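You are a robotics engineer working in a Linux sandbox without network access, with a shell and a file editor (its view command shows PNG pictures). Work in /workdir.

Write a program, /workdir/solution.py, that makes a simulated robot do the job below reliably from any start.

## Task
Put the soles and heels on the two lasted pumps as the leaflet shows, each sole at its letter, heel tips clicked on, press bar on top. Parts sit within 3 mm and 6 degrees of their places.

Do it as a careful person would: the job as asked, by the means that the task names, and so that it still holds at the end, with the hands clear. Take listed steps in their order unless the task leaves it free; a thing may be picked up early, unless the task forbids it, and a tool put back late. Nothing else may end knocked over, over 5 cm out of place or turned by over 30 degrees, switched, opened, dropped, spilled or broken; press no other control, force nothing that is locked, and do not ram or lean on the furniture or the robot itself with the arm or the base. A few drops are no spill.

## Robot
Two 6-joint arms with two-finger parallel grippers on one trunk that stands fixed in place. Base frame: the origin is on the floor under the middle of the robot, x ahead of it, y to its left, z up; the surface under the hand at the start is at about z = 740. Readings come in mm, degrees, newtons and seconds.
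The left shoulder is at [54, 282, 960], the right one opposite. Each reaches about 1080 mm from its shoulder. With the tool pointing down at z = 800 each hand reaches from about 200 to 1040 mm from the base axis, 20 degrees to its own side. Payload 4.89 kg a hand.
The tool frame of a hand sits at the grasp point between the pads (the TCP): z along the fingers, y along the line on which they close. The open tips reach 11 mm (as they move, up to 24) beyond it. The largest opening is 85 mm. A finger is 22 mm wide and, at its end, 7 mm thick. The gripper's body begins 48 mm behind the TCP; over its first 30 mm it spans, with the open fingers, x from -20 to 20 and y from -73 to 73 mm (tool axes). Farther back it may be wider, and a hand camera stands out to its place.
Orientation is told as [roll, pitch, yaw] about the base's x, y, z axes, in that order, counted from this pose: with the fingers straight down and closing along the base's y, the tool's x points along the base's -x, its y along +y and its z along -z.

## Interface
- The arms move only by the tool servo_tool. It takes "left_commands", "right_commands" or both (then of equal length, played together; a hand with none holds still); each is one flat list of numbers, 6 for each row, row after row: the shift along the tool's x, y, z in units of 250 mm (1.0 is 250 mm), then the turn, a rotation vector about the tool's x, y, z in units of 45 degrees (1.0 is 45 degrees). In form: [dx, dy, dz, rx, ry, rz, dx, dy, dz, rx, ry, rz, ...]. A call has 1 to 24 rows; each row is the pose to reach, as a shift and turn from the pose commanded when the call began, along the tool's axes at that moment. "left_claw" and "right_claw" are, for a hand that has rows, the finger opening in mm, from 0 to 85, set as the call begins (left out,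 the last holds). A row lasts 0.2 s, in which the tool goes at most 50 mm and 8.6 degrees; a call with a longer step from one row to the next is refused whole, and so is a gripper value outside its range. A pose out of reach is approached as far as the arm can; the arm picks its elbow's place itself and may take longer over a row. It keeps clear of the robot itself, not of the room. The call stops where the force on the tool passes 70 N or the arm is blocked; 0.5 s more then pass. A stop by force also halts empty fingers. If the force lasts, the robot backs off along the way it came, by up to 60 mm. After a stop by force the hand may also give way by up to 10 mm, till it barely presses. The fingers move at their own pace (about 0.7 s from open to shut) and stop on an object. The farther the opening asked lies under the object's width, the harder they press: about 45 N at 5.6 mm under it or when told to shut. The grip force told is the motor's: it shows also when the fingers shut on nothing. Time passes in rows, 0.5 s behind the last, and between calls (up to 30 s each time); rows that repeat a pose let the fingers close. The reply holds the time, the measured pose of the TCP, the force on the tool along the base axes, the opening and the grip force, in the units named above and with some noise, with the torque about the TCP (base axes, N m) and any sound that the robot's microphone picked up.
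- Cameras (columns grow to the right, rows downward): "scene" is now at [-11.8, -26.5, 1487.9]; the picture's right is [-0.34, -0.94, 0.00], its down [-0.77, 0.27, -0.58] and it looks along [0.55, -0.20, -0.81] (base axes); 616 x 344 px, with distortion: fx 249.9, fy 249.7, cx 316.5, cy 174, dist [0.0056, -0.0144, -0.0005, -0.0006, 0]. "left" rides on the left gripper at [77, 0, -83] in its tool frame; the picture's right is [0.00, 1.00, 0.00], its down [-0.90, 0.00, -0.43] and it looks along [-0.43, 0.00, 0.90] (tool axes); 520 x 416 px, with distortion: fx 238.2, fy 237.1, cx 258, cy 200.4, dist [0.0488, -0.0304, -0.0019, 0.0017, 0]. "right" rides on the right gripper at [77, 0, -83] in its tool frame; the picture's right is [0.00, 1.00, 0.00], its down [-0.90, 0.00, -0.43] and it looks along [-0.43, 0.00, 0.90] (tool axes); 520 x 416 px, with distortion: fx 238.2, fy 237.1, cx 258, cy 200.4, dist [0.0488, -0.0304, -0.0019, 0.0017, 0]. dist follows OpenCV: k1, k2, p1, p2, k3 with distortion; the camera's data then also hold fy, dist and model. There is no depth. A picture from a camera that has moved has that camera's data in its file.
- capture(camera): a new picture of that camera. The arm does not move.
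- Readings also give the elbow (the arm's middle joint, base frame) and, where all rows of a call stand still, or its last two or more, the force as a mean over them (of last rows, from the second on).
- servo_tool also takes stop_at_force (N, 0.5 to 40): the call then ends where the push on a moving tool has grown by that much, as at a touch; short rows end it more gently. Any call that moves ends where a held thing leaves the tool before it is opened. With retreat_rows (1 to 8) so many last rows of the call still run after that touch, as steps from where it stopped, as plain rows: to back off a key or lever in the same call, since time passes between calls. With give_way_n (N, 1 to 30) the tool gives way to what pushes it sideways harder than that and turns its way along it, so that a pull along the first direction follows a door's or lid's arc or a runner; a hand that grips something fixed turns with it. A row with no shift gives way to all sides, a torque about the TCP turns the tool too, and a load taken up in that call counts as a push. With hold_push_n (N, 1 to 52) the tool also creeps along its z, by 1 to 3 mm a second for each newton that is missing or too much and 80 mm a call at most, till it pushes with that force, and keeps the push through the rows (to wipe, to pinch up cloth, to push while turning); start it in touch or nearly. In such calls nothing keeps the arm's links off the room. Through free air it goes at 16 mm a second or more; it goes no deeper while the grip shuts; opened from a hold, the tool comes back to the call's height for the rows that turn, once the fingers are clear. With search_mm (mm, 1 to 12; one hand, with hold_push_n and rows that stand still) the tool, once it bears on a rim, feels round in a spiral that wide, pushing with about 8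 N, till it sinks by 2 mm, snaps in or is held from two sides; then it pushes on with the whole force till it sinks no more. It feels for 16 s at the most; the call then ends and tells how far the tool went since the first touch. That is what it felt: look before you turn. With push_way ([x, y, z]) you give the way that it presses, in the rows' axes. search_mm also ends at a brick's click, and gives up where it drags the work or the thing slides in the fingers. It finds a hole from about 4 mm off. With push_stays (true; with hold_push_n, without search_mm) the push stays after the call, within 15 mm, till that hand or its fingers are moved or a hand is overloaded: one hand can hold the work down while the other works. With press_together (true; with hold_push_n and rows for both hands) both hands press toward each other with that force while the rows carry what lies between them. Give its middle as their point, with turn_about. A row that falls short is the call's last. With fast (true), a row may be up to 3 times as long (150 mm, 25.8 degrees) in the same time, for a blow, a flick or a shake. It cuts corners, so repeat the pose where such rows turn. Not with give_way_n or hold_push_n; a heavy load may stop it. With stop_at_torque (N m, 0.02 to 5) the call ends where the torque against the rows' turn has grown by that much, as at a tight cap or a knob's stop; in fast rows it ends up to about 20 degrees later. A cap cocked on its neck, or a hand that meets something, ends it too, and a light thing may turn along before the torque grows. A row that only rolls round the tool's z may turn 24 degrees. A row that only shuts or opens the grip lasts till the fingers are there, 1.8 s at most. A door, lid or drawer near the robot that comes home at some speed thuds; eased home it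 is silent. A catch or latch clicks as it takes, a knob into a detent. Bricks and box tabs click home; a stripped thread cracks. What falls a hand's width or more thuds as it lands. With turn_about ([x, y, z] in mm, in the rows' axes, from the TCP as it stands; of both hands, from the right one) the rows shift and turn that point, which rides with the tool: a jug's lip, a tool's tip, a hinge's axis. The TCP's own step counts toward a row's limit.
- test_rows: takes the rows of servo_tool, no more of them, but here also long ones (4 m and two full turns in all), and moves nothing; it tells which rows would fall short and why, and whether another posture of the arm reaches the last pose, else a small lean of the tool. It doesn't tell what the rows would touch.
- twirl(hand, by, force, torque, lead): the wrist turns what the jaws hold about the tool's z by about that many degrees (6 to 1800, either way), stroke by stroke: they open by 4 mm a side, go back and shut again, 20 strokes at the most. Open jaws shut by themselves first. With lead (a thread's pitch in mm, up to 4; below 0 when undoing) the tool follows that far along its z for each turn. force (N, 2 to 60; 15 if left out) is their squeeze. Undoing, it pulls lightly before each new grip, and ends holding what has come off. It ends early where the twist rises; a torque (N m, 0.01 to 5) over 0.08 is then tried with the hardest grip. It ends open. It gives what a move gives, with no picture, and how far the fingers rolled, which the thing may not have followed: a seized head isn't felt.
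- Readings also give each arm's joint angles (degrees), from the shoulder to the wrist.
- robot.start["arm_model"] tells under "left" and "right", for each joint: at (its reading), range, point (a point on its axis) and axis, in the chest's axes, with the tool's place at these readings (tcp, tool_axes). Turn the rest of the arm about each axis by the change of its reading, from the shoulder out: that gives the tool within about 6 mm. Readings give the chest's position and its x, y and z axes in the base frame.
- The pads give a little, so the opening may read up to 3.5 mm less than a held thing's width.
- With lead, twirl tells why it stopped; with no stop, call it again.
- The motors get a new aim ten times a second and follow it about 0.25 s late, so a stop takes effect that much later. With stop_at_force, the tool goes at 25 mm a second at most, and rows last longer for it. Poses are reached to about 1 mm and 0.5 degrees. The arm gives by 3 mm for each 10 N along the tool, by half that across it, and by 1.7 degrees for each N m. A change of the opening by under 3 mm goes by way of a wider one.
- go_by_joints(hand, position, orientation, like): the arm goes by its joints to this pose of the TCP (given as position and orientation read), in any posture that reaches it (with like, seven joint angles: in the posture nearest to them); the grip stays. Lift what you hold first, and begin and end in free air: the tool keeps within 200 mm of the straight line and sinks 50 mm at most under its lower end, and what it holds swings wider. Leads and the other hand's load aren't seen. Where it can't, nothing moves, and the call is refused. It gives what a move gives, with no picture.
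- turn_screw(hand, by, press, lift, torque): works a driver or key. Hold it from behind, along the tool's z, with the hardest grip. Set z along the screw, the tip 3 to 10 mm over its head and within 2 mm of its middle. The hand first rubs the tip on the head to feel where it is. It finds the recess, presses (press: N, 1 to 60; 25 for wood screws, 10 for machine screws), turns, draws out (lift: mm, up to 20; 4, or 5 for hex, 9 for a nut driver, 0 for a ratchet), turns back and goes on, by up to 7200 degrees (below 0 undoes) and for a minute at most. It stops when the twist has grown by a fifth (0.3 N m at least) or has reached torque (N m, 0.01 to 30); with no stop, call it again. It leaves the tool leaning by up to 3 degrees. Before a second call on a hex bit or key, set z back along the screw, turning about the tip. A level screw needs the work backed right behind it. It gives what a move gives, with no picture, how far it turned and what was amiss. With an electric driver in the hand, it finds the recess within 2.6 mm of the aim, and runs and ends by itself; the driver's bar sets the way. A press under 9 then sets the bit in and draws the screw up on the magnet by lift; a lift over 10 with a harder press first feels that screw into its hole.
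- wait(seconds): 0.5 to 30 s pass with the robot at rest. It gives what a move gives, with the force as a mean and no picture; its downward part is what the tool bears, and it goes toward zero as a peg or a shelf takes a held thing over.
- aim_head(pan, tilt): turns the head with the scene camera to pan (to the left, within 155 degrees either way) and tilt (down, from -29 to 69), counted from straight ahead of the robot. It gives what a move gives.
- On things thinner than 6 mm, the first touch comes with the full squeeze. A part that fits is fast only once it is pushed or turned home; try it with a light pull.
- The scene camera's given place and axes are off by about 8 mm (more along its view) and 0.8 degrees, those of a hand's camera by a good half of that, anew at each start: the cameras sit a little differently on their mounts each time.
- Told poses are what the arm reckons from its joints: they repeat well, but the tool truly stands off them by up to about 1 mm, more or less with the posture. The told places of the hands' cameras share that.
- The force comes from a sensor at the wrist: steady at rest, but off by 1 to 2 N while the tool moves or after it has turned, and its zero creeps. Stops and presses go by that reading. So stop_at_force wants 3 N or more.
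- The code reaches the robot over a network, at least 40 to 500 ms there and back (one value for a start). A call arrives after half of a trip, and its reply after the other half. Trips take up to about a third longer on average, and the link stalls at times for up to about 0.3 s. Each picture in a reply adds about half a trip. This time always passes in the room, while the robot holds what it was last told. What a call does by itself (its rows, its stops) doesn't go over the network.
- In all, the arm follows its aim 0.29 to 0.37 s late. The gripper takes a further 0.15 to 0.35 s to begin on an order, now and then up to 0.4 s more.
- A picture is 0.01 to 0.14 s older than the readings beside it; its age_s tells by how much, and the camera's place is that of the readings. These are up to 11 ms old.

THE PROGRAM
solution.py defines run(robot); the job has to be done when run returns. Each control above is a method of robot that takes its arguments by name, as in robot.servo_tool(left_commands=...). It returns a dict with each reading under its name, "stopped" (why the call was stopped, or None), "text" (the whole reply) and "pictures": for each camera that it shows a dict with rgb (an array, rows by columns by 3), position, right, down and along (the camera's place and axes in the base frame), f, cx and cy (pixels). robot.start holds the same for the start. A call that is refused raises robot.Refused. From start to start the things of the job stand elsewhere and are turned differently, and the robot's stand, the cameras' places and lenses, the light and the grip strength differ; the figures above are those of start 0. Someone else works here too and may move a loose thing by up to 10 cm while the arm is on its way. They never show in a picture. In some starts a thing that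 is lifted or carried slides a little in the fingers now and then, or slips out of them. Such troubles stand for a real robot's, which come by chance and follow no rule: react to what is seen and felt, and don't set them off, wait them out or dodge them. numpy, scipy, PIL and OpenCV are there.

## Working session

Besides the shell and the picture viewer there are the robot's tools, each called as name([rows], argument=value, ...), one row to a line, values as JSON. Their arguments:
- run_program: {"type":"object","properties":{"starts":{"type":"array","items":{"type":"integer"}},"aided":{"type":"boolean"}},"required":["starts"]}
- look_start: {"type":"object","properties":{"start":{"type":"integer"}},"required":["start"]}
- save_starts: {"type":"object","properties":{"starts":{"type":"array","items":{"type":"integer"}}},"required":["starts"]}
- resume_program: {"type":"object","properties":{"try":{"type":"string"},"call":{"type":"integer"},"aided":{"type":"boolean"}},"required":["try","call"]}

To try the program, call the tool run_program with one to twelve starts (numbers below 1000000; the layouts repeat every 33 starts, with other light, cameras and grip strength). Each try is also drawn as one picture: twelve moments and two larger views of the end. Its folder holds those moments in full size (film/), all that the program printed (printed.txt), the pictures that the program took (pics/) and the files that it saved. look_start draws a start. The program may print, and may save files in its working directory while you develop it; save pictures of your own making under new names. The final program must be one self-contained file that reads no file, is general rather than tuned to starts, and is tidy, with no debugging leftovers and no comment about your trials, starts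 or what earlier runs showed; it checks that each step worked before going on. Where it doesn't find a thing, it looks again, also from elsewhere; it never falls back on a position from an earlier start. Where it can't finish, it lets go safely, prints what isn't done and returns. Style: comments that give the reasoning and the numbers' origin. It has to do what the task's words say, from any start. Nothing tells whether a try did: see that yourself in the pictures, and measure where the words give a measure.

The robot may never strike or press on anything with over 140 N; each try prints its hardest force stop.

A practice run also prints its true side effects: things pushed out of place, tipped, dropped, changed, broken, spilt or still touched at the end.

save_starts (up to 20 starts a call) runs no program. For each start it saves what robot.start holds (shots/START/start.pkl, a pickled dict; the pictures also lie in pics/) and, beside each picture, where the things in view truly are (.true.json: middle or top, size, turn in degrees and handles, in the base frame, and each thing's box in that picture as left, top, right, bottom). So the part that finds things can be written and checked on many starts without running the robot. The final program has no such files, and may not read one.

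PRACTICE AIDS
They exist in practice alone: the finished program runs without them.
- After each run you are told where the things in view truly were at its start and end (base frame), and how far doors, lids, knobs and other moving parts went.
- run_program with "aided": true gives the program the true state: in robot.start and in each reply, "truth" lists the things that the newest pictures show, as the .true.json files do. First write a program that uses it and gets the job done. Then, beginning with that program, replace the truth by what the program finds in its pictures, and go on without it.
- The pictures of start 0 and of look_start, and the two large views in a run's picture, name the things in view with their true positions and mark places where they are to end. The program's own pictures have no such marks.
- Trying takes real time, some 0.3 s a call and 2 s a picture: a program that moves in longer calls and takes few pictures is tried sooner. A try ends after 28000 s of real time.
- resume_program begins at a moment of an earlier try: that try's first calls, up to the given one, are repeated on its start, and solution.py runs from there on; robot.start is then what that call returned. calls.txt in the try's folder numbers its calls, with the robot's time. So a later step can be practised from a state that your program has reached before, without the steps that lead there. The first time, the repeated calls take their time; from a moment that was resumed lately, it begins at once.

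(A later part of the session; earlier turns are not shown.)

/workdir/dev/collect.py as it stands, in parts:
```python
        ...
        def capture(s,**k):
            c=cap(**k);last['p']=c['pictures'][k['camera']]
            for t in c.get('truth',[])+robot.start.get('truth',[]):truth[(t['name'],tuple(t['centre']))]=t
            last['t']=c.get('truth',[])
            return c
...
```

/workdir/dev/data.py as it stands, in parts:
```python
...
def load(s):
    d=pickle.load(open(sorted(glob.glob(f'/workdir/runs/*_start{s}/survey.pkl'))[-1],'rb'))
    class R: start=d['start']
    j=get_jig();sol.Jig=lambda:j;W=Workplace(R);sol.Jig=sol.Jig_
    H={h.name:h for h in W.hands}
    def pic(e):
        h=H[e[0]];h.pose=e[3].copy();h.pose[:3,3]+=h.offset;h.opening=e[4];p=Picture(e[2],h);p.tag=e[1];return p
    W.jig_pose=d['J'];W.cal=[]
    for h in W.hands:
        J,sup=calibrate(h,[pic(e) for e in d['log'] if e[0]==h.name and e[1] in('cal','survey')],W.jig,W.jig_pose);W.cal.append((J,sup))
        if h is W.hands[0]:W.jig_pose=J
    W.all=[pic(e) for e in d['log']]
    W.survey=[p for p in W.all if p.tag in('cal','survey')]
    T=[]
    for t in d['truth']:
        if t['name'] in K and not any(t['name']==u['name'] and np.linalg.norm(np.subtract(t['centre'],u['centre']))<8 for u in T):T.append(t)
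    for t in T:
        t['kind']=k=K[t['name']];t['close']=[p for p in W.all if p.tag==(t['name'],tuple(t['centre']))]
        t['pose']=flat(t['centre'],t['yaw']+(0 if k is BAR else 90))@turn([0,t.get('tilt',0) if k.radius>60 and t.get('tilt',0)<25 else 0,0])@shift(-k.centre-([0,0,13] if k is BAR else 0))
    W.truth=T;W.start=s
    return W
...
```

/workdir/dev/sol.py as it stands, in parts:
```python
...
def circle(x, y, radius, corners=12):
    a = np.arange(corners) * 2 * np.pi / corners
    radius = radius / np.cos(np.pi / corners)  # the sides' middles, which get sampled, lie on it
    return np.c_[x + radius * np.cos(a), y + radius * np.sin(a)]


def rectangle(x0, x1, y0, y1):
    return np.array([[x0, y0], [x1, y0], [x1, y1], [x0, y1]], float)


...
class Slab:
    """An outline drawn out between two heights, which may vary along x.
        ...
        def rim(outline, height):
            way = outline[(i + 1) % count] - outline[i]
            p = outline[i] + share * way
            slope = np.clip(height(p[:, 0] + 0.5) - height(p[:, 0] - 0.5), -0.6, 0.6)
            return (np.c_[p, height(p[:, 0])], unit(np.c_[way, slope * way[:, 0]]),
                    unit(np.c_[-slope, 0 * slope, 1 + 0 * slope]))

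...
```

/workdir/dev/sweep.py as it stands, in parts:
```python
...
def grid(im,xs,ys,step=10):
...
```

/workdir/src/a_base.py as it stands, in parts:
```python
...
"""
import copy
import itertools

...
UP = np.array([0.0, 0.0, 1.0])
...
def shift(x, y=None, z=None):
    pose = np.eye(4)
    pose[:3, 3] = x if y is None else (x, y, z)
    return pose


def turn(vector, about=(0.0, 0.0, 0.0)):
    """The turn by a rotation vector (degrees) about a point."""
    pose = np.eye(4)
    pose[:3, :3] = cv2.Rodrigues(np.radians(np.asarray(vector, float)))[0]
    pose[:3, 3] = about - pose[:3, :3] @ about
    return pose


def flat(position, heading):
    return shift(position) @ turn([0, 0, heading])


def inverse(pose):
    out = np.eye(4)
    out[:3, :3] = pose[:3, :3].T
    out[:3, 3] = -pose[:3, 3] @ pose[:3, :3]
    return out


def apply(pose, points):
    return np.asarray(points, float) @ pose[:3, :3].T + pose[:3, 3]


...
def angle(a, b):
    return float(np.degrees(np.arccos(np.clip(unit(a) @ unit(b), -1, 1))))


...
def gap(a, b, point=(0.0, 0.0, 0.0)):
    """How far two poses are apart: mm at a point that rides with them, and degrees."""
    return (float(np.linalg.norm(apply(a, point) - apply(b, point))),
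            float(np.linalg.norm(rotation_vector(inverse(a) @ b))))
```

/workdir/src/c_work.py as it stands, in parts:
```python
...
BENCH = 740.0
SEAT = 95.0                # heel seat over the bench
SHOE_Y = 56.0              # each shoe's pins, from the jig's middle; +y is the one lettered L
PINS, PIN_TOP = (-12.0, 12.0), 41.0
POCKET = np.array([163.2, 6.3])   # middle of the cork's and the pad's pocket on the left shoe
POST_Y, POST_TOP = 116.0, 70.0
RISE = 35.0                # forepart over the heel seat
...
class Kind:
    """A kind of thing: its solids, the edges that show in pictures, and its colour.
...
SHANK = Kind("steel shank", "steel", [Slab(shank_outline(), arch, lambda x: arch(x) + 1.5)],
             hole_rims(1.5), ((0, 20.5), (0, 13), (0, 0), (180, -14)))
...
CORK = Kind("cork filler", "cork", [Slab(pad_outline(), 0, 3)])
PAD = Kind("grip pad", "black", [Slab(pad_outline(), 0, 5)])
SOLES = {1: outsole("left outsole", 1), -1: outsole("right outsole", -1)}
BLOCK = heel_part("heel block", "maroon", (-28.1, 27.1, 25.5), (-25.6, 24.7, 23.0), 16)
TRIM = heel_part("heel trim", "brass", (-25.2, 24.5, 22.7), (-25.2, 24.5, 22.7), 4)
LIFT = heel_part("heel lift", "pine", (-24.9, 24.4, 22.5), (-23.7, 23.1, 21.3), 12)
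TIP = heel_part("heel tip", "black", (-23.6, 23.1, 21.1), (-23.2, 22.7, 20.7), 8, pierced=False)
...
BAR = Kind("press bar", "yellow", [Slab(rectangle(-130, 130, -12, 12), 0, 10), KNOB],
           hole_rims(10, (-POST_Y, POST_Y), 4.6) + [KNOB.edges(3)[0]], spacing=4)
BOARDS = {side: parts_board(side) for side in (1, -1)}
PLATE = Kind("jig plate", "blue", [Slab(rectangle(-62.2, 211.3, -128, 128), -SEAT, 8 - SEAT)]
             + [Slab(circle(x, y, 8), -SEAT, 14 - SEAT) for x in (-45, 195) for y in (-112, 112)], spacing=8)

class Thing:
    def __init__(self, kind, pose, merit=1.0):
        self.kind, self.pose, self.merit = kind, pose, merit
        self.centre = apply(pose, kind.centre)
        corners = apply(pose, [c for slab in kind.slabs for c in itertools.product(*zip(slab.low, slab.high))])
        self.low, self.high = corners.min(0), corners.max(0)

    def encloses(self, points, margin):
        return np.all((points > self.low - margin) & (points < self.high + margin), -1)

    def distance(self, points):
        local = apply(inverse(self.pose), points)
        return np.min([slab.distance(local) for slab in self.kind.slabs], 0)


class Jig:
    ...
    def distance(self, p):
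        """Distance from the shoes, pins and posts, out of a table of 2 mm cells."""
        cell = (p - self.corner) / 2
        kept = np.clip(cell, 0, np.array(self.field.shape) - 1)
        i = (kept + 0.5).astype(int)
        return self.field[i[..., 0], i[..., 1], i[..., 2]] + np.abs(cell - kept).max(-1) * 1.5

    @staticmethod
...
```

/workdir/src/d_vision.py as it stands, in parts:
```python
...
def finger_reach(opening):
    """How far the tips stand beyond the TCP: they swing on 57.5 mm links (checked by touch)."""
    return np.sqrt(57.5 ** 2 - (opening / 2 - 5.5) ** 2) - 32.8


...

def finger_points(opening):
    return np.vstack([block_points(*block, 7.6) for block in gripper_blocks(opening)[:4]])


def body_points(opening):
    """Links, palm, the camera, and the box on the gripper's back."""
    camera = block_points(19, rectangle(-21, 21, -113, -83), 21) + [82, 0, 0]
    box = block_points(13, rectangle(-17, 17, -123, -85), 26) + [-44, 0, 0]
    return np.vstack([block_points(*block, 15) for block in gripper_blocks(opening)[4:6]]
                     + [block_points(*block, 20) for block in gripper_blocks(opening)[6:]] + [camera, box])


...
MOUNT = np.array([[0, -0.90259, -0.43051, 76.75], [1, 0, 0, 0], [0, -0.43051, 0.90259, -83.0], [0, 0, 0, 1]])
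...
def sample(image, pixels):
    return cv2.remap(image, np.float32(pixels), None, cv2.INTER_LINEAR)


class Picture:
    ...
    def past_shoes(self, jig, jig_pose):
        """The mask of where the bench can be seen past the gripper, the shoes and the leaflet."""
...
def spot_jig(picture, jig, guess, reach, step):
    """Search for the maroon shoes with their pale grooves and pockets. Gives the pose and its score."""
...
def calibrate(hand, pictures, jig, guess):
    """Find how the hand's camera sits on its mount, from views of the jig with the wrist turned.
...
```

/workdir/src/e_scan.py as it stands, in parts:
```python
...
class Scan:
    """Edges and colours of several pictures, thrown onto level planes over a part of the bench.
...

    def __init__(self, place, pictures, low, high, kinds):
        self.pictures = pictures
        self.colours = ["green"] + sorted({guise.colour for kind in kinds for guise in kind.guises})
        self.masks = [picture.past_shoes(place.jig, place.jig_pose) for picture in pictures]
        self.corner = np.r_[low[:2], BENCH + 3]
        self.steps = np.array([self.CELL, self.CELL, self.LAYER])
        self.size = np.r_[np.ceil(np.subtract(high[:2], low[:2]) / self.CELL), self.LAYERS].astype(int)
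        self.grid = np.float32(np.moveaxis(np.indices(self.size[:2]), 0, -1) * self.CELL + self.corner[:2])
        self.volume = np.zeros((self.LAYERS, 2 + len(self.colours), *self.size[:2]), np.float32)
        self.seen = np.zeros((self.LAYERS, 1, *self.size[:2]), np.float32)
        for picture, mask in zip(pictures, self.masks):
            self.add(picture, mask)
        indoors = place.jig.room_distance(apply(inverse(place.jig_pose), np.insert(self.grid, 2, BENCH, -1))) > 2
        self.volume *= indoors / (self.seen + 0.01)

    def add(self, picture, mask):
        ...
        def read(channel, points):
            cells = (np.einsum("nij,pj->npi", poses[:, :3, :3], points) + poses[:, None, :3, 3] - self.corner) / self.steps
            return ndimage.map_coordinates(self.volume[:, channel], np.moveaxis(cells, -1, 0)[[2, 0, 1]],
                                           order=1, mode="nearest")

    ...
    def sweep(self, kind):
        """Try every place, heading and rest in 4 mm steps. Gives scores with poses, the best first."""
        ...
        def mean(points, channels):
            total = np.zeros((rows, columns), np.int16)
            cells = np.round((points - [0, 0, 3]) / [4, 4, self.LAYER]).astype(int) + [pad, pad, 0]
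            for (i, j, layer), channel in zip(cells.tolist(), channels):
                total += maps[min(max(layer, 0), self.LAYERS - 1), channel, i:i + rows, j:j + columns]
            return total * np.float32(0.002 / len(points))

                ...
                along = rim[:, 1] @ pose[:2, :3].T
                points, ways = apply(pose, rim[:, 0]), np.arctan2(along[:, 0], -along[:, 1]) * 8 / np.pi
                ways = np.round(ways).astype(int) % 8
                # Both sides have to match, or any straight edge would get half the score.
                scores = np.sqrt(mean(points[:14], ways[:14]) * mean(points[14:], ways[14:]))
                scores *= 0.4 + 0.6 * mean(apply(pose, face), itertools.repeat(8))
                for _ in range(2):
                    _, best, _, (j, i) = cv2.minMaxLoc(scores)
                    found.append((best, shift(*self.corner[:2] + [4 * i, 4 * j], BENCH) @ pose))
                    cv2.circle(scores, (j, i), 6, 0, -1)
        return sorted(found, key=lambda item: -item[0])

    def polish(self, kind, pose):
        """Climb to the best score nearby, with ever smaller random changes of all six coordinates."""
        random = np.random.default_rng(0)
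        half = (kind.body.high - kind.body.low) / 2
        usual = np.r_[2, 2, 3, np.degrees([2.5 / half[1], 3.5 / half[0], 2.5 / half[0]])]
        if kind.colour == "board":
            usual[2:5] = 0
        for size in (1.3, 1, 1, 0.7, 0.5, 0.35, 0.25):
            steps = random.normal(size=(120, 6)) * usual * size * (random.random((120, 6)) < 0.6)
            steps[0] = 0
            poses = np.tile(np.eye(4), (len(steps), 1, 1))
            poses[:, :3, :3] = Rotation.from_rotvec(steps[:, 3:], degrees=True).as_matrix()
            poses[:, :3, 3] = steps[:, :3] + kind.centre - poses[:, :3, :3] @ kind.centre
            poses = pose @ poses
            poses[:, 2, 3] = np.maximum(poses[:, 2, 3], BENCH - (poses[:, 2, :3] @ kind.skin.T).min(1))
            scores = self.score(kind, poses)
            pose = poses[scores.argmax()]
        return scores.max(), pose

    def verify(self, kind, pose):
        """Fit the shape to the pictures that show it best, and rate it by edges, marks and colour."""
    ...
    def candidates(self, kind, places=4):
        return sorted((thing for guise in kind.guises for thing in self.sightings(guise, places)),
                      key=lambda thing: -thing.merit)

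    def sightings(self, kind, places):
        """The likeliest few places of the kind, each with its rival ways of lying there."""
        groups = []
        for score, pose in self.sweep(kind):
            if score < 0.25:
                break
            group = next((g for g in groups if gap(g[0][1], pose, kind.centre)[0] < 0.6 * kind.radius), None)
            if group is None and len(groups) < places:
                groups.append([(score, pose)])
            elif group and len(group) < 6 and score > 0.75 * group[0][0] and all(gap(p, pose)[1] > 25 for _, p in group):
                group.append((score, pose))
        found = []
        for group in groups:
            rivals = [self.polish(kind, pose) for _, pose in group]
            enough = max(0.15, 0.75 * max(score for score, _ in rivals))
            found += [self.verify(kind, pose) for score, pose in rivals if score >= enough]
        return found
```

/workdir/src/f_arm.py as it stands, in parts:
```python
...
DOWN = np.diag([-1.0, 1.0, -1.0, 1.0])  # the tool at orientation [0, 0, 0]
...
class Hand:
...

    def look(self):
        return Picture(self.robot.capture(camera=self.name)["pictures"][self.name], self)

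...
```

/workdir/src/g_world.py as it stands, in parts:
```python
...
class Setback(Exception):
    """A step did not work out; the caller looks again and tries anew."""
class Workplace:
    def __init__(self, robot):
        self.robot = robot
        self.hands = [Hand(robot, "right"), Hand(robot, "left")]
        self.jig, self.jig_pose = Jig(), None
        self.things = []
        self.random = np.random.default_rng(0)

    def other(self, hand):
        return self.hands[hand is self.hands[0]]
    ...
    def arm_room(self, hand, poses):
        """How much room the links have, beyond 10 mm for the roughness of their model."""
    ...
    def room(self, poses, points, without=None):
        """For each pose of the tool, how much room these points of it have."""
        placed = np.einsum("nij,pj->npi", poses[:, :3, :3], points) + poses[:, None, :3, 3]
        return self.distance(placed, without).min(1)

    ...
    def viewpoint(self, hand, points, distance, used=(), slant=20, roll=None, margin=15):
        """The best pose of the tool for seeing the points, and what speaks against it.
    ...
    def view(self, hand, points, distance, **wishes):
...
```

View /workdir/dev/a.png

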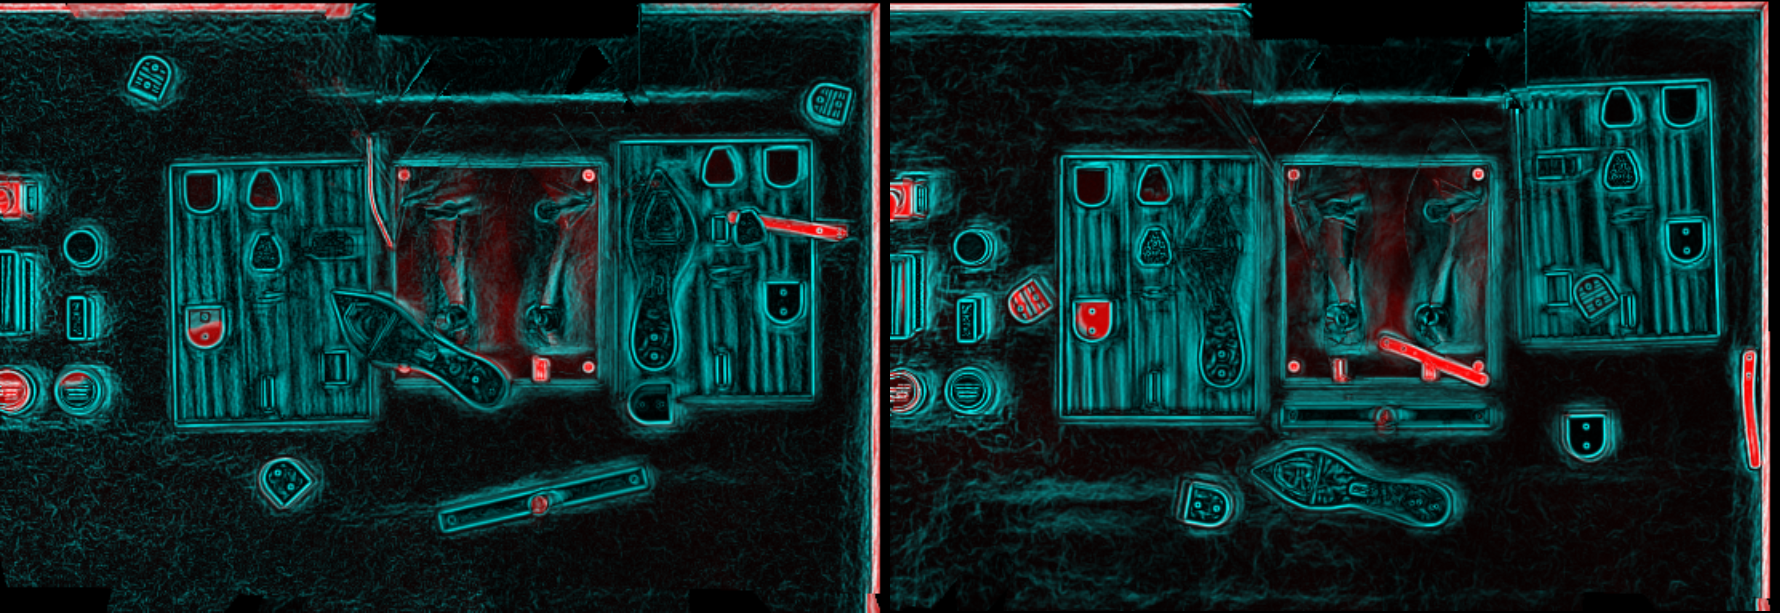

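```bash
cd /workdir && python - <<'EOF'
s=open('src/e_scan.py').read()
s=s.replace('''            elif group and len(group) < 6 and score > 0.75 * group[0][0] and all(gap(p, pose)[1] > 25 for _, p in group):
                group.append((score, pose))
''','''            elif group and len(group) < 8 and score > 0.75 * group[0][0]:
                apart = np.array([np.abs(apply(p - pose, kind.skin)).max() for _, p in group])
                if apart.min() > 9 and np.sum(apart < 0.5 * kind.radius) < 3:
                    group.append((score, pose))
''')
s=s.replace('''    def __init__(self, place, pictures, low, high, kinds):
        self.pictures = pictures
''','''    def __init__(self, place, pictures, low, high, kinds, floor=BENCH):
        self.pictures, self.floor = pictures, floor
''').replace('''        self.masks = [picture.past_shoes(place.jig, place.jig_pose) for picture in pictures]
        self.corner = np.r_[low[:2], BENCH + 3]''','''        self.masks = [picture.past_shoes(place.jig, place.jig_pose) if floor == BENCH else picture.free
                      for picture in pictures]
        self.corner = np.r_[low[:2], floor + 3]''').replace("[4 * i, 4 * j], BENCH)","[4 * i, 4 * j], self.floor)").replace("poses[:, 2, 3], BENCH - (","poses[:, 2, 3], self.floor - (")
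s=s.rstrip('\n')+'''

    def clutter(self, known):
        """Whatever else hides the bench from all views, as boxes as high as it could be."""
        hidden = (self.volume[:, 2] < 0.15) & (self.seen[:, 0] > 0.3) & self.indoors
        for thing in known:
            hidden &= thing.kind.body.across(apply(inverse(thing.pose), np.insert(self.grid, 2, thing.centre[2], -1))) > 10
        count, labels = cv2.connectedComponents(cv2.morphologyEx(np.uint8(hidden[0]), cv2.MORPH_OPEN, np.ones((7, 7))))
        heights, found = np.cumprod(hidden, 0).sum(0) * self.LAYER, []
        for cells in (labels == k for k in range(1, count)):
            middle, size, heading = cv2.minAreaRect(self.grid[cells])
            height = np.percentile(heights[cells], 80)
            outline = rectangle(-0.5, 0.5, -0.5, 0.5) * np.add(size, 4)
            box = Slab(outline, 0, height + 6 if height < self.LAYERS * self.LAYER else 110)
            found.append(Thing(Kind("clutter", None, [box], spacing=20), flat([*middle, BENCH], heading)))
        return found


'''
s=s.replace("        indoors = place","        self.indoors = place").replace("*= indoors /","*= self.indoors /")
open('src/e_scan.py','w').write(s)

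s=open('src/c_work.py').read()
s=s.replace('''        i = (kept + 0.5).astype(int)
        return self.field[i[..., 0], i[..., 1], i[..., 2]] + np.abs(cell - kept).max(-1) * 1.5
''','''        return (ndimage.map_coordinates(self.field, np.moveaxis(kept, -1, 0), order=1)
                + np.abs(cell - kept).max(-1) * 1.5)
''')
s=s.replace('''

class Thing:''','''
STOCK = {SHANK: 2, CORK: 2, SOLES[1]: 1, SOLES[-1]: 1, PAD: 2, BLOCK: 2, TRIM: 2, LIFT: 2, TIP: 2, BAR: 1}


class Step:
    """A part and its place in the jig's frame. `entry` is how high over it the part meets its guides."""

    def __init__(self, kind, side, height):
        self.kind, self.side = kind, side
        self.pinned = kind not in (CORK, PAD)
        x, y = POCKET if kind in (CORK, PAD, BAR) else (0, 0)
        self.places = [flat([x, side * (SHOE_Y + y), height], a) for a in ((90, -90) if kind is BAR else (0,))]
        self.entry = POST_TOP - height if kind is BAR else PIN_TOP - height if self.pinned else 3.0
        self.name = kind.name + {1: " on pump L", -1: " on pump R", 0: ""}[side]
        self.thing = None


def leaflet():
    """The steps in the leaflet's order. Groove and pockets are 3 deep; the heel's parts stack up."""
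    layers = [(SHANK, -3), (CORK, RISE - 3), (None, 0), (PAD, RISE + 4), (BLOCK, 4), (TRIM, 20), (LIFT, 24), (TIP, 36)]
    return ([Step(kind or SOLES[side], side, height) for kind, height in layers for side in (1, -1)]
            + [Step(BAR, 0, RISE + 9)])


class Thing:''',1)
open('src/c_work.py','w').write(s)
EOF
cat > src/h_look.py <<'EOF'
# ------------------------------------------------------------------------------------------------
# Looking for the jig and the parts
# ------------------------------------------------------------------------------------------------

class Lookout(Workplace):
    def find_jig(self):
        """Find the jig roughly with the head's camera, then exactly, and the cameras' mounts with it."""
        picture = self.robot.start["pictures"]["scene"]
        for pan in (-20, 0, -40, 25, None):
            self.jig_pose, score = spot_jig(Picture(picture), self.jig, shift(600, 0, BENCH + SEAT), 560, 8)
            if score > 0.45:
                break
            if pan is None:
                raise Setback("the jig is not to be seen")
            for hand in self.hands:  # an arm may be in the way
                hand.play(hand.sweep(hand.aim, shift(380, hand.side * 380, 1130) @ DOWN))
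            self.robot.aim_head(pan=pan, tilt=50)
            picture = self.robot.capture(camera="scene")["pictures"]["scene"]
        for hand in self.hands:
            pictures, first = [], hand is self.hands[0]
            # The jig has to show in different parts of the picture and with the wrist turned,
            # or a shifted or turned camera can't be told from a shifted or turned jig.
            for x, y, roll in ((-110, 0, -100), (0, 130, 0), (0, -130, 0), (-110, 0, 80), (0, 0, 160), (0, 0, 0)):
                with contextlib.suppress(Setback):
                    pictures.append(self.view(hand, apply(self.jig_pose, self.jig.pale + [x, y, 0]), 200,
                                              roll=roll, slant=10, margin=40 if first else 15))
            pose, share = calibrate(hand, pictures, self.jig, self.jig_pose)
            if share < 0.5:
                raise Setback("the %s camera doesn't show the jig" % hand.name)
            if first:
                self.jig_pose = pose
            hand.correct(apply(self.jig_pose, self.jig.centre) - apply(pose, self.jig.centre))

    def loose(self, kind):
        return [thing for thing in self.things if thing.kind is kind and not thing.fitted]

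    def nearer_hand(self, points, distance):
        return min(self.hands, key=lambda hand: self.viewpoint(hand, points, distance, slant=0)[1]
                   + 0.02 * np.linalg.norm(points.mean(0) - hand.base) + 3 * hand.side)

    def take_stock(self, scan, kinds, least=0.35):
        """Enter the scan's best sightings, as many as there are parts and no two in one place."""
        wanted = [kind for kind in kinds if sum(thing.kind is kind for thing in self.things) < STOCK[kind]]
        for new in sorted((thing for kind in wanted for thing in scan.candidates(kind)), key=lambda t: -t.merit):
            if (new.merit > least and sum(thing.kind is new.kind for thing in self.things) < STOCK[new.kind]
                    and not any(new.overlaps(thing) for thing in self.things if thing.kind in STOCK)
                    and not any(new.overlaps(thing) for thing in self.phantoms if new.merit < 0.65)):
                self.things.append(new)

    def survey(self):
        """Look over the whole bench, each time from somewhat different places."""
        patch = np.array([[x, y, -SEAT] for x in (-130, 0, 130) for y in (-200, 0, 200)])
        scatter = 50 if self.things else 0
        pictures = []
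        for hand in self.hands[::-1]:
            for x, y in ((-170, 120), (40, 120), (250, 150), (250, 350), (40, 350), (-170, 350)):
                aim = np.r_[[x, hand.side * y] + self.random.uniform(-scatter, scatter, 2), 0]
                with contextlib.suppress(Setback):
                    pictures.append(self.view(hand, apply(self.jig_pose, patch + aim), 330 - scatter, slant=10))
        scan = Scan(self, pictures, self.jig_pose[:2, 3] - [390, 490], self.jig_pose[:2, 3] + [420, 640],
                    [*STOCK, *BOARDS.values()])
        self.things = [thing for thing in self.things if thing.fitted]
        for side, board in BOARDS.items():
            self.things += [thing for thing in scan.candidates(board, 2)
                            if side * (thing.centre - self.jig_pose[:3, 3])[1] > 0][:1]
        self.take_stock(scan, STOCK)
        self.things += scan.clutter(self.things + [Thing(PLATE, self.jig_pose)])

    def look_around(self, point, floors=(BENCH,)):
        """Look anew at all that lies near a point: as far as a thing may have been moved, and more."""
        ring = np.c_[circle(*point[:2], 130, 8), np.full(8, floors[0])]
        hand, pictures = self.nearer_hand(ring, 290), []
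        for _ in range(3):
            pictures.append(self.view(hand, ring, 290, used=pictures))
        self.things = [thing for thing in self.things if thing.kind not in STOCK or thing.fitted
                       or np.linalg.norm((thing.centre - point)[:2]) > 140]
        for floor in floors:
            self.take_stock(Scan(self, pictures, point - 250, point + 250, STOCK, floor), STOCK, 0.5)

    def look_closely(self, hand, thing, views=2):
        """The part as close views show it, or None where it isn't there."""
        kind, pictures = thing.kind, []
        floor = BENCH if thing.centre[2] < BENCH + 60 else thing.low[2] - 3
        while True:
            pictures.append(self.view(hand, apply(thing.pose, kind.rim[:, 0]), 150 + 0.6 * kind.radius, used=pictures))
            if len(pictures) < views:
                continue
            scan = Scan(self, pictures, thing.centre - kind.radius - 40, thing.centre + kind.radius + 40, [kind], floor)
            found = [new for new in scan.candidates(kind, 2) + [scan.verify(kind, thing.pose)]
                     if not any(new.overlaps(old) for old in self.things if old.kind is kind and old is not thing)]
            best = max(found, key=lambda new: new.merit, default=None)
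            if best and best.merit > (0.65 if len(pictures) == views else 0.55):
                return best
            if len(pictures) > views:
                return None


EOF
cat > src/i_grip.py <<'EOF'
# ------------------------------------------------------------------------------------------------
# Choosing a grip
# ------------------------------------------------------------------------------------------------

def grip_sites(kind, only_to_move):
    """Where the pads can take the part: frame (on its underside, closing along y), width, height, penalty."""
    body = kind.body

    def across(x, penalty):
        y = kind.skin[np.abs(kind.skin[:, 0] - x) < 11, 1]
        slope = np.degrees(np.arctan2(body.bottom(x + 5) - body.bottom(x - 5), 10))
        return (shift(x, (y.min() + y.max()) / 2, body.bottom(x)) @ turn([0, -slope, 0]), np.ptp(y),
                float(body.top(x) - body.bottom(x)), penalty)

    def lengthwise(penalty):
        return flat([kind.centre[0], 0, 0], 90), body.high[0] - body.low[0], body.high[2], penalty

    if kind is SHANK:  # best near its holes, where an error in heading matters least
        sites = [across(x, 0 if only_to_move else 0.05 * abs(x - 10)) for x in (-8, 10, 28, 50, 75, 100)]
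        by_faces = [(frame @ shift(0, 0, 0.75) @ turn([roll, 0, 0]) @ shift(0, 0, -7), 1.5, 14.0, 1)
                    for frame, *_ in sites for roll in (90, -90)]
        return sites + by_faces * only_to_move
    if kind in SOLES.values():  # where its sides are parallel
        return [across(5, 3), across(50, 0), across(66, 1), across(140, 4)]
    if kind is BAR:
        return [across(x, abs(x) / 25) for x in (0, -30, 30, -60, 60)]
    if kind in (CORK, PAD):
        return [lengthwise(0), across(-10, 4)]
    return [across(8, 0), lengthwise(2.5)]


class Grip:
    """The tool's pose in the part's frame, and what the planner has worked out for it."""

    def __init__(self, tool, width, cost):
        self.tool, self.width, self.cost = tool, width, cost
        self.hand = self.opening = self.way_in = self.way_out = self.goal = self.drop = None


def possible_grips(thing, only_to_move):
    """The tool may lean about the line on which it closes; for a mere move also a little across it."""
    grips = []
    for frame, width, height, penalty in grip_sites(thing.kind, only_to_move):
        if (thing.pose @ frame)[2, 2] < -0.3 and only_to_move:
            frame = frame @ turn([180, 0, 0], np.array([0, 0, height / 2]))
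        for roll, pitch in itertools.product((0, -12, 12, -24, 24, -34, 34) if only_to_move else (0,), range(-70, 71, 10)):
            lean = turn([roll, 0, 0]) @ turn([0, pitch, 0])
            slant = angle((thing.pose @ frame @ lean)[:3, 2], UP)
            if slant > 68:
                continue
            corner = 11 * np.clip(pitch / 25, -1, 1)  # a leaning pad grips with its lower corner
            rise = (11 - abs(corner)) * abs(np.sin(np.radians(pitch))) - width / 2 * abs(np.tan(np.radians(roll)))
            for bite, flip in itertools.product({2.4, 3.3, 4.5, 6.5, max(height - 1.5, 3.3)}, (0, 180)):
                tool = (frame @ shift(0, 0, height - bite + rise) @ lean @ shift(-corner, 0, finger_reach(width))
                        @ DOWN @ turn([0, 0, flip]))
                shallow = 1.5 * max(4 - bite, 0) + 0.25 * max(height - 1.5 - bite, 0) + 0.1 * max(bite - height, 0)
                grips.append(Grip(tool, width, penalty + shallow + 0.06 * abs(pitch) + 0.2 * abs(roll) + 0.02 * slant))
    return sorted(grips, key=lambda grip: grip.cost)


def along(pose, offsets, spacing=10):
    """The pose carried through these offsets, in small steps."""
    corners = np.vstack([np.zeros(3), offsets])
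    return np.array([shift(point) @ pose for a, b in zip(corners, corners[1:])
                     for point in np.linspace(a, b, int(np.linalg.norm(b - a) / spacing) + 2)[1:]])


class Planner(Lookout):
    def check_pick(self, grip, thing):
        """Fill in the opening and the ways in and out. Gives the cost of their tightness."""
        pose = thing.pose @ grip.tool
        if self.room(pose[None], finger_points(grip.width), thing)[0] < 0.3:
            return np.inf
        choices = []
        for play, way in itertools.product((8, 5, 3), (45 * UP, -45 * pose[:3, 2])):
            opening = min(grip.width + 2 * play, 85)
            poses = np.vstack([pose[None], along(pose, [3 * UP, way])])
            fingers = self.room(poses, finger_points(opening), thing)
            body = min(self.room(poses, body_points(opening)).min(), self.arm_room(grip.hand, poses).min() + 3)
            if fingers[0] > 0.3 and fingers[1:].min() > 1 and body > 3:
                choices.append((1.5 * max(3 - fingers[1:].min(), 0) + 0.3 * max(9 - body, 0) + 12 / play - 1.5, opening, way))
                if choices[-1][0] < 0.9:
                    break
        if not choices:
            return np.inf
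        cost, grip.opening, grip.way_in = min(choices, key=lambda choice: choice[0])
        return cost + self.check_way_out(grip, thing)

    def check_way_out(self, grip, thing):
        """Straight up, or first sideways from under a shoe or the leaflet's ledge."""
        pose = thing.pose @ grip.tool
        points = np.vstack([apply(inverse(grip.tool), thing.kind.skin), finger_points(grip.width)[::2],
                            body_points(grip.width)])
        height = max(BENCH + SEAT + RISE - thing.low[2], 50) if self.jig.distance(
            apply(inverse(self.jig_pose) @ pose, points)).min() < 60 else 50
        sideways = [np.r_[corner, 0] for reach in (30, 60, 100) for corner in circle(0, 0, reach)]
        for cost, way in [(0, [8 * UP, height * UP])] + [
                (1 + np.linalg.norm(aside) / 50, [rise * UP, aside + rise * UP, aside + height * UP])
                for aside in sideways for rise in (8, 16)]:
            poses = along(pose, way)[int(way[0][2] > 10):]
            if self.room(poses, points, thing).min() > 2.5 and self.arm_room(grip.hand, poses).min() > 0:
                grip.way_out = way
                return cost
        return np.inf

    def check_place(self, grip, step):
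        """Fill in the goal, and how far over it the fingers have to let go. Gives the cost."""
        camera = grip.tool @ MOUNT
        guide = np.array([0.0, 0.0, 0.0]) if step.kind is not BAR else grip.tool[:3, 3] * [1, 0, 0]
        seen = apply(inverse(camera), guide)
        cost = (0.15 * max(angle(camera[:3, 3] - guide, UP) - 45, 0)  # the camera has to see it in the fingers
                + 10 * max(abs(seen[1] / seen[2] + 0.1) - 0.5, 0))
        heights = np.array([0, 1, 2, 3, 4, 5, 6, 7, 8, 10, 12, 15, 25, 35, step.entry + 25])
        for place in step.places:
            goal = self.jig_pose @ place
            poses = np.array([shift(0, 0, height) @ goal @ grip.tool for height in heights])
            arm = self.arm_room(grip.hand, np.vstack([poses[[0, -1]], [poses[0] @ turn(tip) for tip in 4 * np.r_[np.eye(3), -np.eye(3)]]])).min()
            if arm < 0:
                continue
            fingers = self.room(poses, np.vstack([finger_points(grip.width), finger_points(grip.width + 8)]))
            grip.drop = heights[np.argmax(fingers > -0.4)]
            body = self.room(poses[heights >= grip.drop], body_points(grip.width + 8)).min()
            if grip.drop <= 8 and fingers[heights >= grip.drop + 3].min() > 1.5 and body > 4:
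                grip.goal = goal
                return cost + (0.5 if step.pinned else 1.0) * grip.drop + 0.2 * max(10 - body, 0)
        return np.inf

    def best_grip(self, thing, step=None, hands=None, limit=30.0):
        """The cheapest grip that takes the part to its place or, with no step, just off its spot."""
        best, grips = None, possible_grips(thing, step is None)
        if not grips:
            return None
        for hand in hands or self.hands:
            roomy = self.arm_room(hand, np.array([thing.pose @ grip.tool for grip in grips])) > 0
            for grip in map(copy.copy, itertools.compress(grips, roomy)):
                if grip.cost >= limit:
                    break
                grip.hand = hand
                grip.cost += 3 * sum(kind is thing.kind and old.hand is hand and max(gap(old.tool, grip.tool)) < 12
                                     for kind, old in self.failed_grips)
                if step:
                    grip.cost += self.check_place(grip, step)
                if grip.cost < limit:
                    grip.cost += self.check_pick(grip, thing)
                if grip.cost < limit:
                    best, limit = grip, grip.cost - 0.2
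        return best

    def free_spot(self, grip, thing):
        """A pose on the open bench, within the right hand's easy reach, to lay the part down in."""
        kind, hand = thing.kind, grip.hand
        lying = turn([0, 20.5 if kind is SHANK else 11 if kind in SOLES.values() else 0, 0])
        spots = np.mgrid[320:600:20, -520:260:20, 0:1].reshape(3, -1).T + [0, 0, BENCH]
        spots = spots[self.arm_room(self.hands[0], np.array([shift(spot + 30 * UP) @ DOWN for spot in spots])) > 30]
        spots = spots[np.linalg.norm((spots - self.hands[0].base)[:, :2], axis=1) < 780]
        gripper = np.vstack([finger_points(grip.width + 10), body_points(grip.width + 10)])
        for roll in (0, 12, -12, 24, -24, 36, -36, 90, -90):  # less than flat where the grip allows no more
            choices = []
            for heading in range(0, 360, 20):
                pose = turn([0, 0, heading]) @ lying @ turn([roll, 0, 0])
                pose[:3, 3] = -np.r_[apply(pose, kind.centre)[:2], apply(pose, kind.skin)[:, 2].min()]
                fall = max(0.3 - apply(pose @ grip.tool, gripper)[:, 2].min(), 0)
                if fall > 12:
                    break
                poses = np.array([shift(spot + fall * UP) @ pose for spot in spots])
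                poses = poses[self.arm_room(hand, poses @ grip.tool) > 15]
                poses = poses[self.arm_room(hand, shift(50 * UP) @ poses @ grip.tool) > 15]
                if not len(poses):
                    continue
                points = np.vstack([kind.skin, kind.face, apply(grip.tool, gripper[::4])])
                points = points[apply(pose, points)[:, 2] < 55]
                around = self.open_bench(np.einsum("nij,pj->npi", poses[:, :2, :3], points) + poses[:, None, :2, 3]).min(1)
                merit = np.minimum(around, 40) - 0.03 * np.linalg.norm(poses[:, :3, 3] - thing.centre, axis=1)
                choices.append((merit.max(), around[merit.argmax()], poses[merit.argmax()]))
            if choices:
                _, around, pose = max(choices, key=lambda choice: choice[0])
                if around > 6:
                    return pose
        raise Setback("no free spot for the " + kind.name)

    def open_bench(self, points):
        """How far points lie from anything that stands on the bench, as seen from above."""
        corner, taken = np.array([0, -1000]), np.ones((1000, 550), np.uint8)
        for thing in self.things + [Thing(PLATE, self.jig_pose)]:
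            cv2.fillConvexPoly(taken, cv2.convexHull(np.int32((apply(thing.pose, thing.kind.skin)[:, :2] - corner) / 2)), 0)
        taken[:, :125] = 0  # the bench's front edge is at x = 195; stay 55 mm behind it
        return 2 * sample(cv2.distanceTransform(taken, cv2.DIST_L2, 5), (points - corner) / 2)


EOF
python - <<'EOF'
s=open('/workdir/src/c_work.py').read()
s=s.replace('''        self.kind, self.pose, self.merit = kind, pose, merit
''','''        self.kind, self.pose, self.merit, self.fitted = kind, pose, merit, False
''').replace('''    def distance(self, points):
        local''','''    def overlaps(self, other):
        """Whether the two can only be sightings of one and the same thing."""
        return max(np.mean(a.distance(apply(b.pose, b.kind.face)) < (9 if a.kind is b.kind else 3))
                   for a, b in ((self, other), (other, self))) > 0.6

    def distance(self, points):
        local''')
open('/workdir/src/c_work.py','w').write(s)
s=open('/workdir/src/g_world.py').read()
s=s.replace('''        self.things = []
''','''        self.things = []
        self.phantoms = []      # sightings that a closer look did not bear out
        self.failed_grips = []
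''')
open('/workdir/src/g_world.py','w').write(s)
s=open('/workdir/src/f_arm.py').read()
s=s.replace('''    def look(self):''','''    def correct(self, offset):
        self.offset = self.offset + offset
        self.pose, self.aim = shift(offset) @ self.pose, shift(offset) @ self.aim

    def look(self):''')
open('/workdir/src/f_arm.py','w').write(s)
s=open('/workdir/src/a_base.py').read()
s=s.replace("import copy\n","import contextlib\nimport copy\nimport functools\n")
open('/workdir/src/a_base.py','w').write(s)
s=open('/workdir/src/d_vision.py').read()
s=s.replace("def finger_points(","@functools.lru_cache(64)\ndef finger_points(").replace("def body_points(","@functools.lru_cache(64)\ndef body_points(")
open('/workdir/src/d_vision.py','w').write(s)
EOF
./build.sh; cd dev; sed -i 's/W=Workplace(R)/W=Planner(R)/' data.py; cat > plan.py <<'EOF'
from data import *
import sys
def desc(g,t):
    if g is None:return 'NONE'
    T=t.pose@g.tool;tip=apply(g.tool,[0,0,finger_reach(g.width)])
    return f"{g.hand.name[0]} c{g.cost:.1f} x{tip[0]:.0f} w{g.width:.0f}/{g.opening:.0f} sl{angle(-T[:3,2],UP):.0f}"+(f" d{g.drop:.0f}" if g.drop is not None else '')+(' slide' if len(g.way_out)>2 else '')
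if __name__=='__main__':
  for s in map(int,sys.argv[1:]):
    W=load(s);t0=time.time();P=iter(W.survey[3:9]+W.survey[12:])
    W.view=lambda *a,**k:next(P)
    W.survey();t1=time.time()
    miss=[t['name'] for t in W.truth if not any(x.kind is t['kind'] and np.linalg.norm((x.centre-t['centre'])[:2])<6 for x in W.things)]
    out=[]
    for st in leaflet():
        L=W.loose(st.kind)
        if not L:out.append('no '+st.kind.name);continue
        t=max(L,key=lambda t:st.side*t.centre[1])
        tr=[u for u in W.truth if u['kind'] is t.kind and np.linalg.norm((t.centre-u['centre'])[:2])<30 and u['close']]
        if tr:
            P=iter(tr[0]['close']*2);t2=W.look_closely(None,t);W.things.remove(t);W.things.append(t2);t=t2
        g=W.best_grip(t,st);o=st.kind.name.split()[-1]+' '+desc(g,t)
        if g is None or g.cost>10:
            g=W.best_grip(t);o+=' => '+desc(g,t)
            if g:
                W.things.remove(t)
                try:p=W.free_spot(g,t);o+=f' to {p[:3,3].round()} {angle(p[:3,2],UP):.0f}'
                except Setback as e:o+=str(e)
                W.things.append(t)
        out.append(o);W.things.remove(t);n=Thing(st.kind,W.jig_pose@st.places[0]);n.fitted=True;W.things.append(n)
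    print(s,round(t1-t0),round(time.time()-t1),'missing',miss,'clutter',[(*(t.centre[:2]-W.jig_pose[:2,3]).astype(int).tolist(),int(t.high[2]-740)) for t in W.things if t.kind.name=='clutter' and (s==35 or t.centre[1]-W.jig_pose[1,3]<480)],'\n   ',' | '.join(out))
EOF
python plan.py 35 36 47 45 > /tmp/o1 2>&1 & python plan.py 53 40 65 54 52; wait; cat /tmp/o1
```

```text
Traceback (most recent call last):
  File "/workdir/dev/plan.py", line 11, in <module>
    W.survey();t1=time.time()
    ~~~~~~~~^^
TypeError: 'list' object is not callableTraceback (most recent call last):
  File "/workdir/dev/plan.py", line 11, in <module>
    W.survey();t1=time.time()
    ~~~~~~~~^^
TypeError: 'list' object is not callable
```

```bash
cd /workdir/dev; sed -i 's/W.survey();/Planner.survey(W);/' plan.py; export OMP_NUM_THREADS=1 OPENBLAS_NUM_THREADS=1; python plan.py 35 36 47 45 > /tmp/o1 2>&1 & python plan.py 53 40 65 54 52; wait; cat /tmp/o1
```

```text
Still running in the background as job /tmp/bash_jobs.1000/2fd685c8edee (pid 2506).
```

```bash
cat /tmp/bash_jobs.1000/2fd685c8edee/stdout /tmp/o1; ps aux | grep plan.py | head -3; which py-spy; kill -- -$(cat /tmp/bash_jobs.1000/2fd685c8edee/pid); cd /workdir/dev; export OMP_NUM_THREADS=1; timeout -s INT 150 python -u -m cProfile -o /tmp/p plan.py 40 2>&1 | tail -5; python -c "
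import pstats;pstats.Stats('/tmp/p').sort_stats('cumtime').print_stats(22)" | cut -c1-130 | tail -25
```

```text
35 30 22 missing [] clutter [(-75, 525, 110), (-76, 614, 48), (13, 524, 110), (68, 614, 110), (105, 522, 110)] 
    shank r c4.9 x-8 w14/30 sl21 d6 | shank r c6.6 x2 w14/30 sl9 d6 | filler r c4.1 x0 w46/62 sl1 d3 | filler r c9.8 x-10 w40/56 sl0 d3 slide | outsole r c0.7 x45 w45/61 sl1 d0 | outsole r c0.9 x45 w45/61 sl10 d0 | pad r c2.1 x0 w46/62 sl2 d1 | pad r c2.1 x0 w46/62 sl1 d1 | block r c0.0 x8 w51/67 sl1 d0 | block r c0.1 x8 w51/67 sl6 d0 | trim r c0.6 x8 w45/61 sl0 d1 | trim r c0.6 x8 w45/61 sl1 d1 | lift r c3.3 x-0 w49/65 sl10 d0 | lift r c1.0 x4 w45/61 sl10 d0 | tip r c0.8 x12 w42/58 sl10 d0 | tip r c0.0 x8 w42/58 sl2 d0 | bar r c0.0 x0 w24/40 sl0 d0
36 30 18 missing [] clutter [] 
    shank r c3.8 x10 w14/30 sl21 d6 | shank r c5.5 x10 w14/30 sl7 d5 | filler r c4.1 x0 w46/62 sl3 d3 | filler r c4.1 x0 w46/62 sl1 d3 | outsole r c0.4 x50 w45/61 sl18 d0 | outsole r c0.9 x50 w45/61 sl18 d1 | pad r c2.2 x0 w46/62 sl3 d1 | pad r c2.2 x0 w46/62 sl3 d1 | block r c0.0 x8 w51/67 sl1 d0 | block r c0.8 x4 w51/67 sl12 d0 | trim r c0.6 x8 w45/61 sl0 d1 | trim r c3.8 x-0 w50/66 sl9 d1 | lift l c0.0 x8 w45/61 sl0 d0 | lift r c3.2 x-0 w45/61 sl40 d0 | tip l c0.0 x8 w42/58 sl1 d0 | tip r c3.3 x-0 w47/63 sl10 d0 | bar r c0.0 x0 w24/40 sl0 d0
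47 28 17 missing ['grip pad', 'heel block', 'heel trim', 'heel lift'] clutter [(306, 321, 48)] 
    shank NONE => r c1.2 x75 w2/18 sl11 to [399. 187. 770.] 41 | shank r c3.8 x10 w14/30 sl21 d6 | filler r c4.1 x0 w46/62 sl1 d3 | filler r c4.1 x0 w46/62 sl1 d3 | outsole r c2.0 x61 w44/60 sl16 d0 | outsole r c0.9 x50 w45/61 sl18 d1 | pad NONE => l c3.1 x0 w46/62 sl7 to [360. 240. 750.] 0 | pad r c6.7 x-10 w40/56 sl3 d1 | block r c0.0 x8 w51/67 sl0 d0 | block r c3.2 x-0 w51/67 sl40 d0 | trim l c9.3 x12 w45/55 sl33 d3 | trim r c3.9 x-0 w50/66 sl10 d1 | lift l c0.4 x8 w45/61 sl19 d0 | lift r c0.0 x8 w45/61 sl1 d0 | tip l c0.0 x8 w42/58 sl1 d0 | tip r c4.1 x-0 w47/63 sl20 d0 | bar r c0.0 x0 w24/40 sl0 d0
45 23 165 missing [] clutter [] 
    shank r c5.4 x10 w14/30 sl21 d6 slide | shank NONE => r c9.8 x60 w2/18 sl35 to [ 471. -169.  787.] 90 | filler r c4.1 x0 w46/62 sl1 d3 | filler r c4.2 x0 w46/62 sl1 d3 | outsole r c0.4 x50 w45/61 sl18 d0 | outsole NONE => NONE | pad l c2.9 x-0 w46/62 sl12 d1 | pad r c2.1 x0 w46/62 sl2 d1 | block r c0.0 x8 w51/67 sl1 d0 | block r c2.5 x-0 w55/71 sl1 d0 | trim r c0.6 x8 w45/61 sl1 d1 | trim r c3.8 x-0 w50/66 sl9 d1 | lift r c0.0 x8 w45/61 sl0 d0 | lift r c2.3 x16 w45/61 sl21 d0 | tip l c0.0 x8 w42/58 sl1 d0 | tip r c4.1 x-0 w47/63 sl20 d0 | bar r c0.0 x0 w24/40 sl0 d0
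agent     2646  0.0  0.0   4320  2672 ?        S    02:43   0:00 grep plan.py
40 19 15 missing [] clutter [] 
    shank r c3.8 x10 w14/30 sl21 d6 | shank r c5.4 x18 w14/30 sl1 d6 | filler r c4.2 x0 w46/62 sl1 d3 | filler r c4.2 x0 w46/62 sl1 d3 | outsole r c3.6 x45 w45/61 sl11 d0 | outsole r c0.9 x50 w45/61 sl18 d1 | pad r c2.1 x0 w46/62 sl2 d1 | pad r c2.2 x0 w46/62 sl4 d1 | block r c0.8 x12 w51/67 sl10 d0 | block r c0.0 x8 w51/67 sl1 d0 | trim r c0.6 x8 w45/61 sl1 d1 | trim r c1.8 x12 w45/61 sl11 d1 | lift l c9.0 x-0 w49/65 sl30 d0 slide | lift r c4.3 x-0 w49/65 sl20 d0 | tip r c0.1 x8 w42/58 sl6 d0 | tip r c3.3 x-0 w47/63 sl10 d0 | bar r c0.0 x0 w24/40 sl0 d0
   ncalls  tottime  percall  cumtime  percall filename:lineno(function)
    397/1    0.005    0.000   40.142   40.142 {built-in method builtins.exec}
        1    0.006    0.006   40.142   40.142 plan.py:1(<module>)
27695/19526    0.027    0.000   23.599    0.001 {built-in method builtins.sorted}
       26    0.000    0.000   23.585    0.907 /workdir/dev/sol.py:827(candidates)
      257    0.001    0.000   23.585    0.092 /workdir/dev/sol.py:828(<genexpr>)
       32    0.076    0.002   23.584    0.737 /workdir/dev/sol.py:831(sightings)
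        1    0.000    0.000   19.262   19.262 /workdir/dev/sol.py:1173(survey)
        1    0.000    0.000   15.171   15.171 /workdir/dev/sol.py:1164(take_stock)
      154    0.000    0.000   15.139    0.098 /workdir/dev/sol.py:1167(<genexpr>)
      387    0.302    0.001    9.941    0.026 /workdir/dev/sol.py:793(polish)
     2709    0.455    0.000    9.513    0.004 /workdir/dev/sol.py:746(score)
       14    0.001    0.000    8.405    0.600 /workdir/dev/sol.py:1203(look_closely)
       32    1.962    0.061    8.396    0.262 /workdir/dev/sol.py:759(sweep)
     8127    0.829    0.000    7.627    0.001 /workdir/dev/sol.py:748(read)
       17    0.023    0.001    6.328    0.372 /workdir/dev/sol.py:1348(best_grip)
    12469    5.726    0.000    5.726    0.000 {built-in method numpy._core._multiarray_umath.c_einsum}
        1    0.001    0.001    5.163    5.163 /workdir/dev/data.py:11(load)
      883    0.084    0.000    4.497    0.005 /workdir/dev/sol.py:1326(check_place)
    48315    3.991    0.000    4.438    0.000 /workdir/dev/sol.py:769(mean)
     2767    0.195    0.000    4.343    0.002 /workdir/dev/sol.py:1006(distance)
     1633    0.043    0.000    4.329    0.003 /workdir/dev/sol.py:1030(room)

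which: no py-spy in (/usr/local/sbin:/usr/local/bin:/usr/sbin:/usr/bin:/sbin:/bin)
```

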